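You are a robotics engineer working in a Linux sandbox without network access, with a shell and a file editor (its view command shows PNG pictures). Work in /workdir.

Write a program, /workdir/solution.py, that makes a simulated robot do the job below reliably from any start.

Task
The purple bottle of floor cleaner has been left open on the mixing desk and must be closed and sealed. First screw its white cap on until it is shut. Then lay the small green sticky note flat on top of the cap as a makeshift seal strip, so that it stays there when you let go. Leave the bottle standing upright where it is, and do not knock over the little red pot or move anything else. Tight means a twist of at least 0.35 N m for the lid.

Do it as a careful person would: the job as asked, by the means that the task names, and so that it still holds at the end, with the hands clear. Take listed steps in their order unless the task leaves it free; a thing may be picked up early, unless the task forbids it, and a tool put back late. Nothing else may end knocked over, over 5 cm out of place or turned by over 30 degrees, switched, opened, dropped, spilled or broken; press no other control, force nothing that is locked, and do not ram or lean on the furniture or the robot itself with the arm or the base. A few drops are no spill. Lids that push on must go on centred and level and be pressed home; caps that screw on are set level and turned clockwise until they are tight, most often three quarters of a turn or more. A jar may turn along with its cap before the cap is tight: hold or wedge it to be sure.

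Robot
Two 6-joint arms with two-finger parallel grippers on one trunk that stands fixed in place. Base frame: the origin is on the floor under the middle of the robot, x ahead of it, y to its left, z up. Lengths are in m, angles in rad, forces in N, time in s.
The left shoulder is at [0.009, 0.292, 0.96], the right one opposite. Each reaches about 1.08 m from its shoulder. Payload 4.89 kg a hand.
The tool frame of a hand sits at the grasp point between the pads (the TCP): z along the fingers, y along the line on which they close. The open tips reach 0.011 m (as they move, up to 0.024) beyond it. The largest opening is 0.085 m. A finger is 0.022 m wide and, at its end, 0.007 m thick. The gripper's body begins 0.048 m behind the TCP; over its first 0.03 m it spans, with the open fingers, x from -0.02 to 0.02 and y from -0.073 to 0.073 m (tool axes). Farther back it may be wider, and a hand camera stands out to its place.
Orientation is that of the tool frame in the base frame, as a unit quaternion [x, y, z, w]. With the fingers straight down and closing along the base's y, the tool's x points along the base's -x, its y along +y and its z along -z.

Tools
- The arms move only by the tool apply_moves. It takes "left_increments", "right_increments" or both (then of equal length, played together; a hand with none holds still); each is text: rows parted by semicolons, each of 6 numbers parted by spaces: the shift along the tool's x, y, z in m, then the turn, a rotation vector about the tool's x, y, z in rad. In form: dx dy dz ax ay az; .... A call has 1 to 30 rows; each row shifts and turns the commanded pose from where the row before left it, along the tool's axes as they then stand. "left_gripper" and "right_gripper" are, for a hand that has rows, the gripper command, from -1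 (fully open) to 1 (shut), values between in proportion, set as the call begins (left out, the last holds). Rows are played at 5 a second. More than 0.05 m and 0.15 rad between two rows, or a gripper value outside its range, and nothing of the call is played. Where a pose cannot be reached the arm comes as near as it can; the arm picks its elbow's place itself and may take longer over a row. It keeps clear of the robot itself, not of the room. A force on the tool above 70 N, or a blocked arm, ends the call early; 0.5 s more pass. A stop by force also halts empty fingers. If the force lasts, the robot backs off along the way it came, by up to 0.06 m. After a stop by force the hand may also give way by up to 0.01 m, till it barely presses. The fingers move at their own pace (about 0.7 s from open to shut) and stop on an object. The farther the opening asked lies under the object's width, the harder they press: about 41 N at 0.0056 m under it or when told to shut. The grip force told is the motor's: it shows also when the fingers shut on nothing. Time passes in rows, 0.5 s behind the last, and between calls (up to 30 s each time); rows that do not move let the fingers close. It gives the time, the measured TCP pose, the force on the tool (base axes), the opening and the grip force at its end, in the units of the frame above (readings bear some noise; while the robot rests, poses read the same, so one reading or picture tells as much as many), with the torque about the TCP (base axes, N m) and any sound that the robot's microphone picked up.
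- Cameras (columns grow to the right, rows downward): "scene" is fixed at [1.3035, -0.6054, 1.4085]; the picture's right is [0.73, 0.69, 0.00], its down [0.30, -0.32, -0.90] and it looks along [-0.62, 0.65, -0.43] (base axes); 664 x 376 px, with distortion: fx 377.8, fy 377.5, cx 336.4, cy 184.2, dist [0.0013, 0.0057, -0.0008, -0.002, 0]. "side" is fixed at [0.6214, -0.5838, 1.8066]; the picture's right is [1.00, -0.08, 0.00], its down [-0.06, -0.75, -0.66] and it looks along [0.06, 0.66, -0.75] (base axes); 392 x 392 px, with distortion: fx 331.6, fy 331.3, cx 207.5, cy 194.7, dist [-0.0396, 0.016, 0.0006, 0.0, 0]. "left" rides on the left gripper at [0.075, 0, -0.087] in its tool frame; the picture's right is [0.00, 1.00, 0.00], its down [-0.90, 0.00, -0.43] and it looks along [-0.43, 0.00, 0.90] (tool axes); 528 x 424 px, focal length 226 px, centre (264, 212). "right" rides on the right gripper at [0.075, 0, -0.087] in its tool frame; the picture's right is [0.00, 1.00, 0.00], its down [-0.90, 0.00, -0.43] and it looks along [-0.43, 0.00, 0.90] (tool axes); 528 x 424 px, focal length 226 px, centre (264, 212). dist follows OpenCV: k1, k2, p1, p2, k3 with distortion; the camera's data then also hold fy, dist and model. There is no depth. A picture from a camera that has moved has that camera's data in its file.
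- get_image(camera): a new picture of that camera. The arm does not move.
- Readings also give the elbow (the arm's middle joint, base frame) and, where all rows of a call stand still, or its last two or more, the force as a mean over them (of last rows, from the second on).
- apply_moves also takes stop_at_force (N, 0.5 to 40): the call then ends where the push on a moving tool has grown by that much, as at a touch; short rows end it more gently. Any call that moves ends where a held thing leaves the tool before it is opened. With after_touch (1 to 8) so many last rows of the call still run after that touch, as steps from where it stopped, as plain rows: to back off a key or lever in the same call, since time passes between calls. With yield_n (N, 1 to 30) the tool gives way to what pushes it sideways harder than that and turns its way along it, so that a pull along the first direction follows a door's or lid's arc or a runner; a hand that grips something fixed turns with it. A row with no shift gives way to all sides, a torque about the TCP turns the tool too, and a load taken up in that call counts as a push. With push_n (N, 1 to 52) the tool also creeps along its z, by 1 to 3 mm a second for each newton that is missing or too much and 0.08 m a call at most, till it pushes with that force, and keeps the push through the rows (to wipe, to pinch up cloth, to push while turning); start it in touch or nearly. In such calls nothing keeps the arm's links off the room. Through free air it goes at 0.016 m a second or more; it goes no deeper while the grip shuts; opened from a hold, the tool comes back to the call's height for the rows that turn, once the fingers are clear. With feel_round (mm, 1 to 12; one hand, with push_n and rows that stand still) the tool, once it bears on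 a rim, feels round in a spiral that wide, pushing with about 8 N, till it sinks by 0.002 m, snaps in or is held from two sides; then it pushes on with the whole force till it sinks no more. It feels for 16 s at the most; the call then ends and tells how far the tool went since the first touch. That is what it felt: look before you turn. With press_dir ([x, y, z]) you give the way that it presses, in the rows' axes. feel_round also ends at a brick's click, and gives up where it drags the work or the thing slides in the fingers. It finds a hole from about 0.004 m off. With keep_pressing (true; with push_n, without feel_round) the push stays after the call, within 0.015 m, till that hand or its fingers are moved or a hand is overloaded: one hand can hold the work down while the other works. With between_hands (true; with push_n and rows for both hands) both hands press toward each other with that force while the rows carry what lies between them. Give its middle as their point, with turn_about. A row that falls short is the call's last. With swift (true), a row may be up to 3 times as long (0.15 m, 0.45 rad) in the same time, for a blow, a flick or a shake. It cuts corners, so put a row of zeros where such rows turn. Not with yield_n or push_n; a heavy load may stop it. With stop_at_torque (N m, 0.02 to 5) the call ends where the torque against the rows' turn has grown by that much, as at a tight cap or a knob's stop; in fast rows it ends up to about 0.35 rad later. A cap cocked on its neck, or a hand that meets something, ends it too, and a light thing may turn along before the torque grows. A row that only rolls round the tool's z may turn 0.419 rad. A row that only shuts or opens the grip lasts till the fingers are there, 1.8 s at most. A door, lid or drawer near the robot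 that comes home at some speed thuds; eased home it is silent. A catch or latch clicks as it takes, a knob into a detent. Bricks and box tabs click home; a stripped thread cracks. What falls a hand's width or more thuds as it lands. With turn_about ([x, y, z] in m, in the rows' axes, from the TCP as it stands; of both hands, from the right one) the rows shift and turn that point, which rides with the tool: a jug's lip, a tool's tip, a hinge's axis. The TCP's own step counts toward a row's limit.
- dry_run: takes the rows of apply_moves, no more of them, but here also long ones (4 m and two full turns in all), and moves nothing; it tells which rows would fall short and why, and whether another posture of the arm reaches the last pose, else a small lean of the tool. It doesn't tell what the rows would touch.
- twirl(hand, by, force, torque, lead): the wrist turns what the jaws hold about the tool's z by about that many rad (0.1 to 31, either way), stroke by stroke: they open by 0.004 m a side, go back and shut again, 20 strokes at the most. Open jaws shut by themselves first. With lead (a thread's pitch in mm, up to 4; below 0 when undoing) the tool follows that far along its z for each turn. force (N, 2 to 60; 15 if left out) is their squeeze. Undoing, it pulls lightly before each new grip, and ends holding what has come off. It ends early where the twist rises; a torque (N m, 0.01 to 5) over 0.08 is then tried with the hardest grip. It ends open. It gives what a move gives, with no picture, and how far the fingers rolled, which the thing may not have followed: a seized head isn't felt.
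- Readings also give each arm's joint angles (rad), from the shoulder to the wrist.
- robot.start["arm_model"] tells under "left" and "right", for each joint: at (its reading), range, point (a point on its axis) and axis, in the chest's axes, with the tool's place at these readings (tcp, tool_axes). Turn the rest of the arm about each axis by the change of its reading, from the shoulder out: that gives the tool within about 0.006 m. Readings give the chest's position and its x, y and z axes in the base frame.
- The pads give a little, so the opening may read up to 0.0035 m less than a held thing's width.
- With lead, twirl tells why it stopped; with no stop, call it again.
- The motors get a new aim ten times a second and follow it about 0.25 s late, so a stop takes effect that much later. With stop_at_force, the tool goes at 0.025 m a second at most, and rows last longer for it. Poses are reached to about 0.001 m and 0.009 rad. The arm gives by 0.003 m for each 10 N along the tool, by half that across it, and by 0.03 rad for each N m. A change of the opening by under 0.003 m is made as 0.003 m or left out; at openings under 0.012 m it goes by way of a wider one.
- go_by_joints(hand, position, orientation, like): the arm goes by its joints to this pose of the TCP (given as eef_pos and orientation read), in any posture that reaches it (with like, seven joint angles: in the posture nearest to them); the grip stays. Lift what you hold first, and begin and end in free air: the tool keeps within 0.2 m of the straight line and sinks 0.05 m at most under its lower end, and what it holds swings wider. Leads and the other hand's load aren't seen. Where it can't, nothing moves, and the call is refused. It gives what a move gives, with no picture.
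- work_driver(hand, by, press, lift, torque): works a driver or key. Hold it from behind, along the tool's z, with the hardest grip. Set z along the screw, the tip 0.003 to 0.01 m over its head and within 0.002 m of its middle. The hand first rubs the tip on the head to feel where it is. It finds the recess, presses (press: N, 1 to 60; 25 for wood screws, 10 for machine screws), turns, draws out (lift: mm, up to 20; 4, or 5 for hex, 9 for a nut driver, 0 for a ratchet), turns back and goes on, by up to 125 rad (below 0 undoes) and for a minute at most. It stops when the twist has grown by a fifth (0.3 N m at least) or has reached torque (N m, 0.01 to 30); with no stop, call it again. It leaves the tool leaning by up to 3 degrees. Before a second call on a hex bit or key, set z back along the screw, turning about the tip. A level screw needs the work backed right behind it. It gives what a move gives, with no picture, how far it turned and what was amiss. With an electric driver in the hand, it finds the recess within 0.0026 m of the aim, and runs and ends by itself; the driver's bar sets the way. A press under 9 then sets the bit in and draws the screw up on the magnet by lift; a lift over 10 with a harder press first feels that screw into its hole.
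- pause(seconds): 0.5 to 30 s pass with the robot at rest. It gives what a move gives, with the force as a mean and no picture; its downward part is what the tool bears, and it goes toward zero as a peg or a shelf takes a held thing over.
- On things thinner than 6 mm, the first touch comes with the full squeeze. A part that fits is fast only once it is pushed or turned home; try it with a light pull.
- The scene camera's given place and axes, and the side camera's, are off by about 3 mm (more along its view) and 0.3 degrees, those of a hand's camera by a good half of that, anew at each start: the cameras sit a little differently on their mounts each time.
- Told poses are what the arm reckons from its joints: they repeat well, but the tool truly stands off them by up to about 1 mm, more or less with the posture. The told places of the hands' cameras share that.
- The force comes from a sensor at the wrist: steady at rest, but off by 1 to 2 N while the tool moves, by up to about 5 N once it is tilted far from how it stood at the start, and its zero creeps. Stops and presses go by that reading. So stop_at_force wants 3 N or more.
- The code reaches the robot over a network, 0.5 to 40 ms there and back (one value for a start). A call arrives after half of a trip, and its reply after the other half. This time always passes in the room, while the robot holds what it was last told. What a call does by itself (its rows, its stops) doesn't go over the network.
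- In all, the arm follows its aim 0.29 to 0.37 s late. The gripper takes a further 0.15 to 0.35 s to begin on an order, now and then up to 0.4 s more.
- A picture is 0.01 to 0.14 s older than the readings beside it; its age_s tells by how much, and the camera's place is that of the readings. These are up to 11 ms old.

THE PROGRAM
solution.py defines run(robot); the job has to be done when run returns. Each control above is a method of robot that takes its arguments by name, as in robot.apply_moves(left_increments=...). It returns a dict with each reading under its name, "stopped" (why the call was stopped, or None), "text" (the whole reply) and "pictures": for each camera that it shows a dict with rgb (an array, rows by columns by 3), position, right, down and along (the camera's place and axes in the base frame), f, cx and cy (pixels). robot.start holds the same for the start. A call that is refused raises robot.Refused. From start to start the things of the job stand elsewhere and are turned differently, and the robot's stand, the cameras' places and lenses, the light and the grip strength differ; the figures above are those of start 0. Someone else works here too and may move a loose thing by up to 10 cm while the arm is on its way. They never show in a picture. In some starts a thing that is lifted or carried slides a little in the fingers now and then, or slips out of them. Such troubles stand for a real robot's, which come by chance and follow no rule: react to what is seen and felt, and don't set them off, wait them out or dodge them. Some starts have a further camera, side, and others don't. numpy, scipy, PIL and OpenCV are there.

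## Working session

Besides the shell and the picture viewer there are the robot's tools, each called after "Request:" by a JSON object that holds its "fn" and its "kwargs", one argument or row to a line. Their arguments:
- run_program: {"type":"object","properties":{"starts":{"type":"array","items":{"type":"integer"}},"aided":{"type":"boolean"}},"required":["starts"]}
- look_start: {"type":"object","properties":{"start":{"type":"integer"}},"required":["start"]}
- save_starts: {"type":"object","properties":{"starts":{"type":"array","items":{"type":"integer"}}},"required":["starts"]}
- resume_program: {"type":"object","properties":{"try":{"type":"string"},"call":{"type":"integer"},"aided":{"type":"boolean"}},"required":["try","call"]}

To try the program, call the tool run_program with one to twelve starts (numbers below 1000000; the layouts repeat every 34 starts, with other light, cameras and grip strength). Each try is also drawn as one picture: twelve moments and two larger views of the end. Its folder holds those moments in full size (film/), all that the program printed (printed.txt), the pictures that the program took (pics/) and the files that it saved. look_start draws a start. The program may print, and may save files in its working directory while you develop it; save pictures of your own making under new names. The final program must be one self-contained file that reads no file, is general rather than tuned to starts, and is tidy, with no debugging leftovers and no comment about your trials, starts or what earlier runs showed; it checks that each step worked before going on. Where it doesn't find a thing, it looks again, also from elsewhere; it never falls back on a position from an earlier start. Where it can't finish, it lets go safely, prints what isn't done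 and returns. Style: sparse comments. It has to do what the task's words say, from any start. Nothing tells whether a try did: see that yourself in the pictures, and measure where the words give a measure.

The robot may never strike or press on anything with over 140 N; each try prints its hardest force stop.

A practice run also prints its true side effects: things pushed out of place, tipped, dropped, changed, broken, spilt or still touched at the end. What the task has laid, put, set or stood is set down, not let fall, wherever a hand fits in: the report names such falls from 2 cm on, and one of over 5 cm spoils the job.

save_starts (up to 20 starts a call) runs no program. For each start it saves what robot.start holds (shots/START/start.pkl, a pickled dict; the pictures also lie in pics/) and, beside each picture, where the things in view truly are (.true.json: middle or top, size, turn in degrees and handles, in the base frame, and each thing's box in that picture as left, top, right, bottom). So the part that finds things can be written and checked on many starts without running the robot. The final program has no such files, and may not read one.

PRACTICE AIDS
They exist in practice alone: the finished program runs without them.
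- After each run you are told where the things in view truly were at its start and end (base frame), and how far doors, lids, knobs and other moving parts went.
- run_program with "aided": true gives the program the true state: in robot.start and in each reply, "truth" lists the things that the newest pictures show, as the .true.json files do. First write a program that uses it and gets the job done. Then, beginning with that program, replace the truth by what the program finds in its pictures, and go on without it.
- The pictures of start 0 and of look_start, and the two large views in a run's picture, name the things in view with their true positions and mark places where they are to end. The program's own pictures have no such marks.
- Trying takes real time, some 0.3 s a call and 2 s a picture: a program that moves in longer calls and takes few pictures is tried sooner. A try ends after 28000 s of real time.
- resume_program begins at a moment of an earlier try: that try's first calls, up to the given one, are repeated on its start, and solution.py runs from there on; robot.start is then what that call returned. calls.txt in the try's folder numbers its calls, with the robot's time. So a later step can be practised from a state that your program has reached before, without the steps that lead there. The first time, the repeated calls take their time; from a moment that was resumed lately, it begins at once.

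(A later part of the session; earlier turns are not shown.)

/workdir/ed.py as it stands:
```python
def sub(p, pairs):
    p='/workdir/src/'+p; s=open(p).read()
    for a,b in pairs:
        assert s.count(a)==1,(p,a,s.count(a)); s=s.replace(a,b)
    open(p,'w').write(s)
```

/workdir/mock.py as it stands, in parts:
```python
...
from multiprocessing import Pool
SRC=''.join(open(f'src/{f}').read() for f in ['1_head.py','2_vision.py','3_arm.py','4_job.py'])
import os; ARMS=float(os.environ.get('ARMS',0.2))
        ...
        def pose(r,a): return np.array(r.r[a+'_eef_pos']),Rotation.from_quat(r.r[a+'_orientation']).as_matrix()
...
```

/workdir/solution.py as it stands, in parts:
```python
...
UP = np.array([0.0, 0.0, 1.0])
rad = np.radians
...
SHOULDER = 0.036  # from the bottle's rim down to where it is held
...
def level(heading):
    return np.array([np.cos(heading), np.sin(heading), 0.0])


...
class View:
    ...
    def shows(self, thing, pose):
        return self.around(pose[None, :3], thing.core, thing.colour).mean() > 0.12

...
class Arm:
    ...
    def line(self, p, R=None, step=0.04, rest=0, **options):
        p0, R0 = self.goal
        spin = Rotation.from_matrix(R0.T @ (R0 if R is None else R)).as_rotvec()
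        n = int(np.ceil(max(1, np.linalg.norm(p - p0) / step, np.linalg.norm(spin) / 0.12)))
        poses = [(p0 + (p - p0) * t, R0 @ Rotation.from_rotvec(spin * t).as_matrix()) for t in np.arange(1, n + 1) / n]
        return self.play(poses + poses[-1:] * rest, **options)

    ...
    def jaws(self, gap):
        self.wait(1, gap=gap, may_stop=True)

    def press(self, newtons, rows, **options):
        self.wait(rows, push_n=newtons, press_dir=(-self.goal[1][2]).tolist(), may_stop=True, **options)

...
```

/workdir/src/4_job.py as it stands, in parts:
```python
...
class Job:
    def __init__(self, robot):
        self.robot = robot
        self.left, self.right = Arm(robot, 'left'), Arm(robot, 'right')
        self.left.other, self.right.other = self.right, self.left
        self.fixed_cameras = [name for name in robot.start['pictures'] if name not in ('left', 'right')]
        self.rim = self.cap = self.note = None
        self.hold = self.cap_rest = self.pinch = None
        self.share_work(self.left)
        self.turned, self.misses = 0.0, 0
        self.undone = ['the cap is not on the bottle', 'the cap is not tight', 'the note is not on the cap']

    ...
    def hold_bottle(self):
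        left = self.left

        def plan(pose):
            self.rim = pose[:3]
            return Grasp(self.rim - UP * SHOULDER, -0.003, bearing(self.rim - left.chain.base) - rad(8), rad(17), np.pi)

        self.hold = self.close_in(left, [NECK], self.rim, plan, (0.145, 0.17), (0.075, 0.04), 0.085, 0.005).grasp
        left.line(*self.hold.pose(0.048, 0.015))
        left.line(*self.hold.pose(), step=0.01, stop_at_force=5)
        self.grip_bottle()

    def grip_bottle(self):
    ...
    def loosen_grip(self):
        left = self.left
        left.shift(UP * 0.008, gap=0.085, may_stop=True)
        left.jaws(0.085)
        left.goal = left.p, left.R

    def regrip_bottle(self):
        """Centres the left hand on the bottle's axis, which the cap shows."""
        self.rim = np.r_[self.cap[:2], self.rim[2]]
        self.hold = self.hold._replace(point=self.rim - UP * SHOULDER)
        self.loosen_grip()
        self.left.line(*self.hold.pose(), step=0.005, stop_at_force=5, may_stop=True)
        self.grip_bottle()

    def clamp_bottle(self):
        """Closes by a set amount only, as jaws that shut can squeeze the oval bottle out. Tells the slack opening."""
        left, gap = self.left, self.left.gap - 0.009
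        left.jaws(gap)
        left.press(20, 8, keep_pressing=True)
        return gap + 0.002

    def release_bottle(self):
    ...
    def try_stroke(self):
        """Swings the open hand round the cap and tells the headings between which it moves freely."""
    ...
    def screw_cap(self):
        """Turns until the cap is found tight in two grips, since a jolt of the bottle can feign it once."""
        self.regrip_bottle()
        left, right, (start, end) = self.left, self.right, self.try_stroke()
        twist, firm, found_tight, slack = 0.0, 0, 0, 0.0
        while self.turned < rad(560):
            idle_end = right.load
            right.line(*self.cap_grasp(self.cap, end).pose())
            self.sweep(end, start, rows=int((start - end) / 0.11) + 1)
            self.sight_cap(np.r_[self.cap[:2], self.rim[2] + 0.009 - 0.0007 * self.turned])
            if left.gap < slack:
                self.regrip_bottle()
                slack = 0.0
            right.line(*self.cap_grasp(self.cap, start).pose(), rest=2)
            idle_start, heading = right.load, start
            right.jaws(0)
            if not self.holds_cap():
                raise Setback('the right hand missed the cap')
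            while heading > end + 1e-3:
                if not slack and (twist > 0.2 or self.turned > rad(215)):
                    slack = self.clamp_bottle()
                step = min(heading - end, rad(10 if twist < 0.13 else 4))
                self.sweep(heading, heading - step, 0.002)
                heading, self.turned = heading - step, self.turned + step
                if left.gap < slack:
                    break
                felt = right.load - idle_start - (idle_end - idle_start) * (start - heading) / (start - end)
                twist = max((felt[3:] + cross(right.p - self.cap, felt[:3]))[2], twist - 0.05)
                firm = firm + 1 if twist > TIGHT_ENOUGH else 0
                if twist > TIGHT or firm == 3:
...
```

```bash
cd /workdir; for s in 268 204; do echo "== $s"; sed -n '/^> hold_bottle/,/^> screw_cap/p' runs/061_start$s/dev.txt | grep -v "lying" | cut -c1-125; done; for s in 206 254 263 265 211 253 267; do echo "== $s"; grep -o "@\(regrip\|try_st\|screw_\|clamp_\).*" runs/061_start$s/dev.txt | cut -c1-90;  sed -n '/^> screw_cap/,$p' runs/061_start$s/dev.txt | grep -o "[0-9]*:-\?[0-9]\.[0-9][0-9]/[0-9]*" | tail -9 | tr '\n' ' '; echo; done
```

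```text
== 268
> hold_bottle c6 t7 Lgap 85.3 Rgap 85.3 FL [ 0.9 -0.1  0.6] FR [ 1.3  0.1 -0.7]
   3 c10 bottle1 q0.89 err [ 2.3 -2.5  0.9] tilt 0 y22 b22.0
   4 c12 bottle2 q0.88 err [ 0.1 -2.7  1.6] tilt 0 y22 b22.0
      stop 17 stopped in row 1 (left hand): the held thing left the tool; the commanded pose is now the 
> put_cap_on c19 t30 Lgap 66.3 Rgap 85.3 FL [2.4 2.5 6.8] FR [ 1.3  0.5 -0.4]
   5 c23 bottle1 q0.67 err [-3.  -1.9  2.7] tilt 0 y20 b20.0
   6 c25 bottle2 q0.66 err [-1.5 -1.5  2.1] tilt 0 y20 b20.0
> find_cap c27 t43 Lgap 66.3 Rgap 65.3 FL [3.1 2.9 7.5] FR [ 1.2  0.6 -0.8]
   7 c31 cap1 q1.00 err [-3.1 -1.9  3.6] tilt 0 y-45 b20.0
   9 c33 cap2 q0.99 err [-0.4 -1.9  0.2] tilt 0 y-45 b20.0
   11 c40 cap1 q0.55 err [ 1.1 -0.4 -1.1] tilt 3 y-40 b20.0
> seat_cap c40 t63 Lgap 66.3 Rgap 39.3 FL [2.6 1.5 6.7] FR [ 1.1  0.3 -0.1]
      stop 42 stopped in row 3 (right hand): the force on the tool changed by as much as was asked; the 
      stop 46 stopped in row 3 (right hand): the force on the tool changed by as much as was asked; the 
!! 48 Setback: the cap does not go onto the neck
      stop 53 stopped in row 6 (right hand): the force on the tool changed by as much as was asked; the 
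> leave_cap c53 t112 Lgap 65.5 Rgap 39.3 FL [ 1.7 -0.8  6.9] FR [1.5 0.9 0.9]
> put_cap_on c56 t117 Lgap 65.5 Rgap 60.1 FL [ 1.9 -0.7  6.7] FR [ 1.1  0.2 -0.2]
   12 c60 bottle1 q0.76 err [-0.6 -0.7  1.5] tilt 0 y13 b13.0
   13 c62 bottle2 q0.75 err [ 1.1 -0.9  0.3] tilt 0 y13 b13.0
> find_cap c64 t126 Lgap 65.5 Rgap 65.3 FL [ 1.1 -0.6  6.2] FR [ 1.1  0.7 -0.2]
   14 c68 cap1 q1.00 err [-0.6 -1.7  0.9] tilt 0 y-46 b13.0
   16 c70 cap2 q0.99 err [-0.  -1.4  0.1] tilt 0 y-46 b13.0
   18 c77 cap1 q0.64 err [ 0.4 -0.9 -1.2] tilt 0 y-40 b13.0
> seat_cap c77 t146 Lgap 65.5 Rgap 39.3 FL [ 0.5 -0.6  6.7] FR [0.7 0.4 0.1]
      stop 79 stopped in row 8 (right hand): the force on the tool changed by as much as was asked; the 
   19 c81 cap1 q0.97 err [ 1.2 -1.3 -1.3] tilt 0 y-40 b14.0
@sight_ t151 0 gap66 g3 z7 [-7. -0. 44.] y55 t0 thr54
> screw_cap c81 t151 Lgap 65.5 Rgap 55.1 FL [ 1.3 -0.4  6.9] FR [1.1 0.8 0.2]
== 204
> hold_bottle c6 t8 Lgap 85.3 Rgap 85.3 FL [-0.1 -0.5 -0.1] FR [1.4 1.9 0.2]
   3 c10 bottle1 q0.86 err [ 6.3 -1.5 -1.4] tilt 0 y92 b92.0
   4 c12 bottle2 q0.71 err [-2.3 -1.9  1.3] tilt 0 y92 b92.0
> put_cap_on c20 t32 Lgap 62.4 Rgap 85.3 FL [-0.7  1.8  6.6] FR [1.9 2.  0.6]
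   5 c24 bottle1 q0.77 err [-1.4  0.7  0.5] tilt 0 y96 b96.0
   6 c26 bottle2 q0.76 err [-1.5  0.3  1.2] tilt 0 y96 b96.0
> find_cap c28 t47 Lgap 61.5 Rgap 65.1 FL [0.7 1.4 7.6] FR [ 2.2  1.8 -1.1]
   7 c32 cap1 q1.00 err [-3.7  1.   3. ] tilt 0 y-45 b96.0
   9 c34 cap2 q1.00 err [-2.2  0.8  1.4] tilt 0 y-45 b96.0
   11 c41 cap1 q0.70 err [-1.6  0.7  0.6] tilt 3 y-43 b96.0
> seat_cap c41 t68 Lgap 61.1 Rgap 39.3 FL [-0.1  1.2  6.8] FR [ 1.9  1.9 -0.9]
      stop 43 stopped in row 3 (right hand): the force on the tool changed by as much as was asked; the 
      stop 44 stopped in row 3 (left hand): the held thing left the tool; the commanded pose is now the 
      stop 45 stopped in row 3 (left hand): the held thing left the tool; the commanded pose is now the 
      stop 46 stopped in row 3 (left hand): the held thing left the tool; the commanded pose is now the 
   12 c49 cap1 q0.99 err [-0.7  1.3 -0.7] tilt 2 y-42 b127.0
@sight_ t108 0 gap58 g6 z5 [-11.  -2.  52.] y-24 t2 thr169
> screw_cap c49 t108 Lgap 58.4 Rgap 54.8 FL [1.3 2.4 4.9] FR [ 1.5  1.5 -1.4]
== 206
@regrip t112 0 gap59 g16 z7 [-4. -1. 35.] y62 t0 thr78
@try_st[81. 74.] t119 0 gap57 g11 z8 [-3. -2. 34.] y61 t0 thr77
@clamp_ t175 28 gap56 g20 z19 [ 3. -3. 33.] y60 t0 thr108
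@regrip t522 266 gap57 g12 z7 [-2. -2. 35.] y48 t0 thr335
@clamp_ t529 266 gap54 g29 z19 [-2. -2. 31.] y47 t0 thr335
@regrip t572 287 gap58 g20 z6 [-3.  1. 44.] y29 t0 thr338
@clamp_ t581 287 gap61 g32 z18 [-2.  0. 49.] y28 t1 thr338
@regrip t626 308 gap51 g4 z6 [-2.  1. 44.] y6 t0 thr337
@clamp_ t633 308 gap51 g29 z18 [-2.  1. 44.] y6 t0 thr337
@screw_ t654 326 gap50 g28 z19 [-3. -2. 44.] y4 t0 thr349
259:0.08/54 273:0.03/52 280:0.03/50 294:-0.02/59 301:-0.06/56 315:0.47/51 319:0.48/50 322:0.56/50 326:0.69/50 
== 254
@regrip t146 0 gap53 g3 z6 [-3. -1. 47.] y12 t0 thr31
@try_st[99. 77.] t154 0 gap53 g3 z6 [-2. -0. 48.] y11 t0 thr32
@clamp_ t299 220 gap53 g34 z18 [-2. -1. 47.] y8 t0 thr261
@screw_ t332 266 gap53 g34 z19 [-3. -1. 46.] y6 t0 thr302
230:0.05/53 240:0.19/53 242:0.20/53 246:0.24/53 250:0.39/53 254:0.47/53 258:0.48/53 262:0.63/53 266:0.60/53 
== 263
@regrip t90 0 gap64 g18 z6 [-3.  0. 45.] y-38 t0 thr308
@try_st[117.  73.] t94 0 gap63 g18 z7 [-2. -1. 45.] y-38 t0 thr308
@clamp_ t191 216 gap66 g24 z18 [ 2.  2. 48.] y-36 t0 thr162
@screw_ t228 268 gap66 g23 z19 [ 2.  3. 46.] y-36 t0 thr209
220:0.03/66 230:0.06/66 240:0.10/66 250:0.23/66 254:0.23/66 258:0.45/66 262:0.49/66 264:0.52/66 268:0.55/66 
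== 265
@regrip t79 0 gap67 g5 z-0 [-3. -1. 43.] y88 t0 thr283
@try_st[117.  90.] t86 0 gap64 g7 z2 [-3. -1. 41.] y88 t0 thr283
@clamp_ t212 216 gap59 g16 z18 [-2. -1. 34.] y86 t0 thr133
@screw_ t249 278 gap59 g17 z20 [-3. -0. 34.] y85 t0 thr190
243:0.08/59 253:0.18/59 257:0.19/59 261:0.37/59 265:0.48/59 269:0.47/59 270:0.50/59 274:0.49/59 278:0.53/59 
== 211
@regrip t97 0 gap61 g0 z6 [-3. -1. 43.] y54 t0 thr245
@try_st[105.  79.] t106 0 gap61 g2 z8 [-3. -1. 44.] y54 t0 thr245
@clamp_ t230 218 gap56 g20 z19 [-2. -2. 37.] y51 t0 thr102
@screw_ t263 268 gap56 g17 z20 [-3. -1. 37.] y49 t0 thr150
218:0.07/61 228:0.02/56 234:-0.03/56 244:0.11/56 254:0.39/56 258:0.52/56 260:0.54/56 264:0.49/56 268:0.55/56 
== 253
@regrip t82 0 gap67 g4 z6 [-3. -1. 44.] y68 t0 thr248
@try_st[117.  82.] t92 0 gap66 g2 z2 [-3. -1. 43.] y67 t0 thr248
@clamp_ t200 220 gap61 g16 z18 [-1. -2. 37.] y63 t0 thr103
@screw_ t245 297 gap59 g15 z19 [-3. -3. 38.] y49 t0 thr158
265:0.37/61 269:0.46/61 273:0.49/61 277:0.55/61 281:0.32/60 285:0.32/60 289:0.43/60 293:0.49/59 297:0.46/59 
== 267
@regrip t93 0 gap62 g19 z6 [-2.  1. 48.] y-37 t0 thr143
@try_st[117.  76.] t98 0 gap62 g18 z7 [-2.  1. 48.] y-37 t0 thr143
@clamp_ t200 225 gap60 g31 z18 [-2. -0. 46.] y-32 t0 thr8
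@screw_ t235 270 gap60 g30 z20 [-3. -1. 45.] y-31 t0 thr49
235:0.08/60 245:0.18/60 246:0.16/60 250:0.24/60 254:0.31/60 258:0.44/60 262:0.46/60 266:0.64/60 270:0.73/60 
```

```bash
cd /workdir; python - <<'E'
from ed import sub
sub('4_job.py',[
("SHOULDER, -0.003, bearing","SHOULDER, 0.004, bearing"),
("        self.turned, self.misses = 0.0, 0\n","        self.turned, self.slack, self.misses = 0.0, 0.0, 0\n"),
('''        left = self.left
        for gap in np.arange(0.073, 0.036''','''        left, self.slack = self.left, 0.0
        for gap in np.arange(0.073, 0.036'''),
('''    def regrip_bottle(self):
        """Centres the left hand on the bottle's axis, which the cap shows."""
        self.rim = np.r_[self.cap[:2], self.rim[2]]
        self.hold = self.hold._replace(point=self.rim - UP * SHOULDER)
        self.loosen_grip()
        self.left.line(*self.hold.pose(), step=0.005, stop_at_force=5, may_stop=True)
        self.grip_bottle()
''','''    def mend_grip(self):
        """Grips anew if the bottle has come loose, or if its cap shows it off the middle of the pads."""
        left = self.left
        p, R = self.hold._replace(point=np.r_[self.cap[:2], self.rim[2] - SHOULDER]).pose()
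        if left.gap < self.slack or abs((p - left.p) @ level(self.hold.heading)) > 0.006:
            self.loosen_grip()
            left.line(p, R, step=0.005, stop_at_force=5, may_stop=True)
            self.grip_bottle()
'''),
('''        """Closes by a set amount only, as jaws that shut can squeeze the oval bottle out. Tells the slack opening."""
        left, gap = self.left, self.left.gap - 0.009
        left.jaws(gap)
        left.press(20, 8, keep_pressing=True)
        return gap + 0.002
''','''        """A hard grip can turn the oval bottle or squeeze it out, so it comes last and closes only so far."""
        left = self.left
        self.slack = left.gap - 0.007
        left.jaws(self.slack - 0.002)
        left.press(20, 8, keep_pressing=True)
'''),
('''        self.regrip_bottle()
        left, right, (start, end) = self.left, self.right, self.try_stroke()
        twist, firm, found_tight, slack = 0.0, 0, 0, 0.0
''','''        self.mend_grip()
        right, (start, end) = self.right, self.try_stroke()
        twist, firm, found_tight = 0.0, 0, 0
'''),
('''            if left.gap < slack:
                self.regrip_bottle()
                slack = 0.0
''','''            self.mend_grip()
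'''),
('''                if not slack and (twist > 0.2 or self.turned > rad(215)):
                    slack = self.clamp_bottle()
''','''                if not self.slack and (twist > 0.2 or self.turned > rad(215)):
                    self.clamp_bottle()
'''),
("                if left.gap < slack:\n","                if self.left.gap < self.slack:\n"),
])
E
./mk.sh; ARMS=0.17 timeout 500 python mock.py all 1 | tail -4; diff <(cat src_055/[1-4]_*.py) solution.py
```

```text
6 0 OK ['swapped']  
34 of 34 clean 33 calls 245
19a20
> SHOULDER = 0.036  # from the bottle's rim down to where it is held
490c491
<         self.turned, self.misses = 0.0, 0
---
>         self.turned, self.slack, self.misses = 0.0, 0.0, 0
619c620
<             return Grasp(self.rim - UP * 0.036, 0.004, bearing(self.rim - left.chain.base) - rad(8), rad(17), np.pi)
---
>             return Grasp(self.rim - UP * SHOULDER, 0.004, bearing(self.rim - left.chain.base) - rad(8), rad(17), np.pi)
624c625,629
<         for gap in np.arange(0.073, 0.04, -0.0031):
---
>         self.grip_bottle()
> 
>     def grip_bottle(self):
>         left, self.slack = self.left, 0.0
>         for gap in np.arange(0.073, 0.036, -0.0031):
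630a636,650
>     def loosen_grip(self):
>         left = self.left
>         left.shift(UP * 0.008, gap=0.085, may_stop=True)
>         left.jaws(0.085)
>         left.goal = left.p, left.R
> 
>     def mend_grip(self):
>         """Grips anew if the bottle has come loose, or if its cap shows it off the middle of the pads."""
>         left = self.left
>         p, R = self.hold._replace(point=np.r_[self.cap[:2], self.rim[2] - SHOULDER]).pose()
>         if left.gap < self.slack or abs((p - left.p) @ level(self.hold.heading)) > 0.006:
>             self.loosen_grip()
>             left.line(p, R, step=0.005, stop_at_force=5, may_stop=True)
>             self.grip_bottle()
> 
632,634c652,656
<         """A hard grip slowly turns the oval bottle, so it is kept for the last stroke."""
<         self.left.jaws(0)
<         self.left.press(20, 8, keep_pressing=True)
---
>         """A hard grip can turn the oval bottle or squeeze it out, so it comes last and closes only so far."""
>         left = self.left
>         self.slack = left.gap - 0.007
>         left.jaws(self.slack - 0.002)
>         left.press(20, 8, keep_pressing=True)
637,641c659,661
<         left = self.left
<         if left.p[2] < self.rim[2]:
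<             left.shift(UP * 0.008, gap=0.085, may_stop=True)
<             left.jaws(0.085)
<             self.rise(left, 0.09)
---
>         if self.left.p[2] < self.rim[2]:
>             self.loosen_grip()
>             self.rise(self.left, 0.09)
826a847
>         self.mend_grip()
828c849
<         twist, firm, found_tight, clamped = 0.0, 0, 0, False
---
>         twist, firm, found_tight = 0.0, 0, 0
833a855
>             self.mend_grip()
840c862
<                 if not clamped and (twist > 0.2 or self.turned > rad(215)):
---
>                 if not self.slack and (twist > 0.2 or self.turned > rad(215)):
842d863
<                     clamped = True
845a867,868
>                 if self.left.gap < self.slack:
>                     break
```

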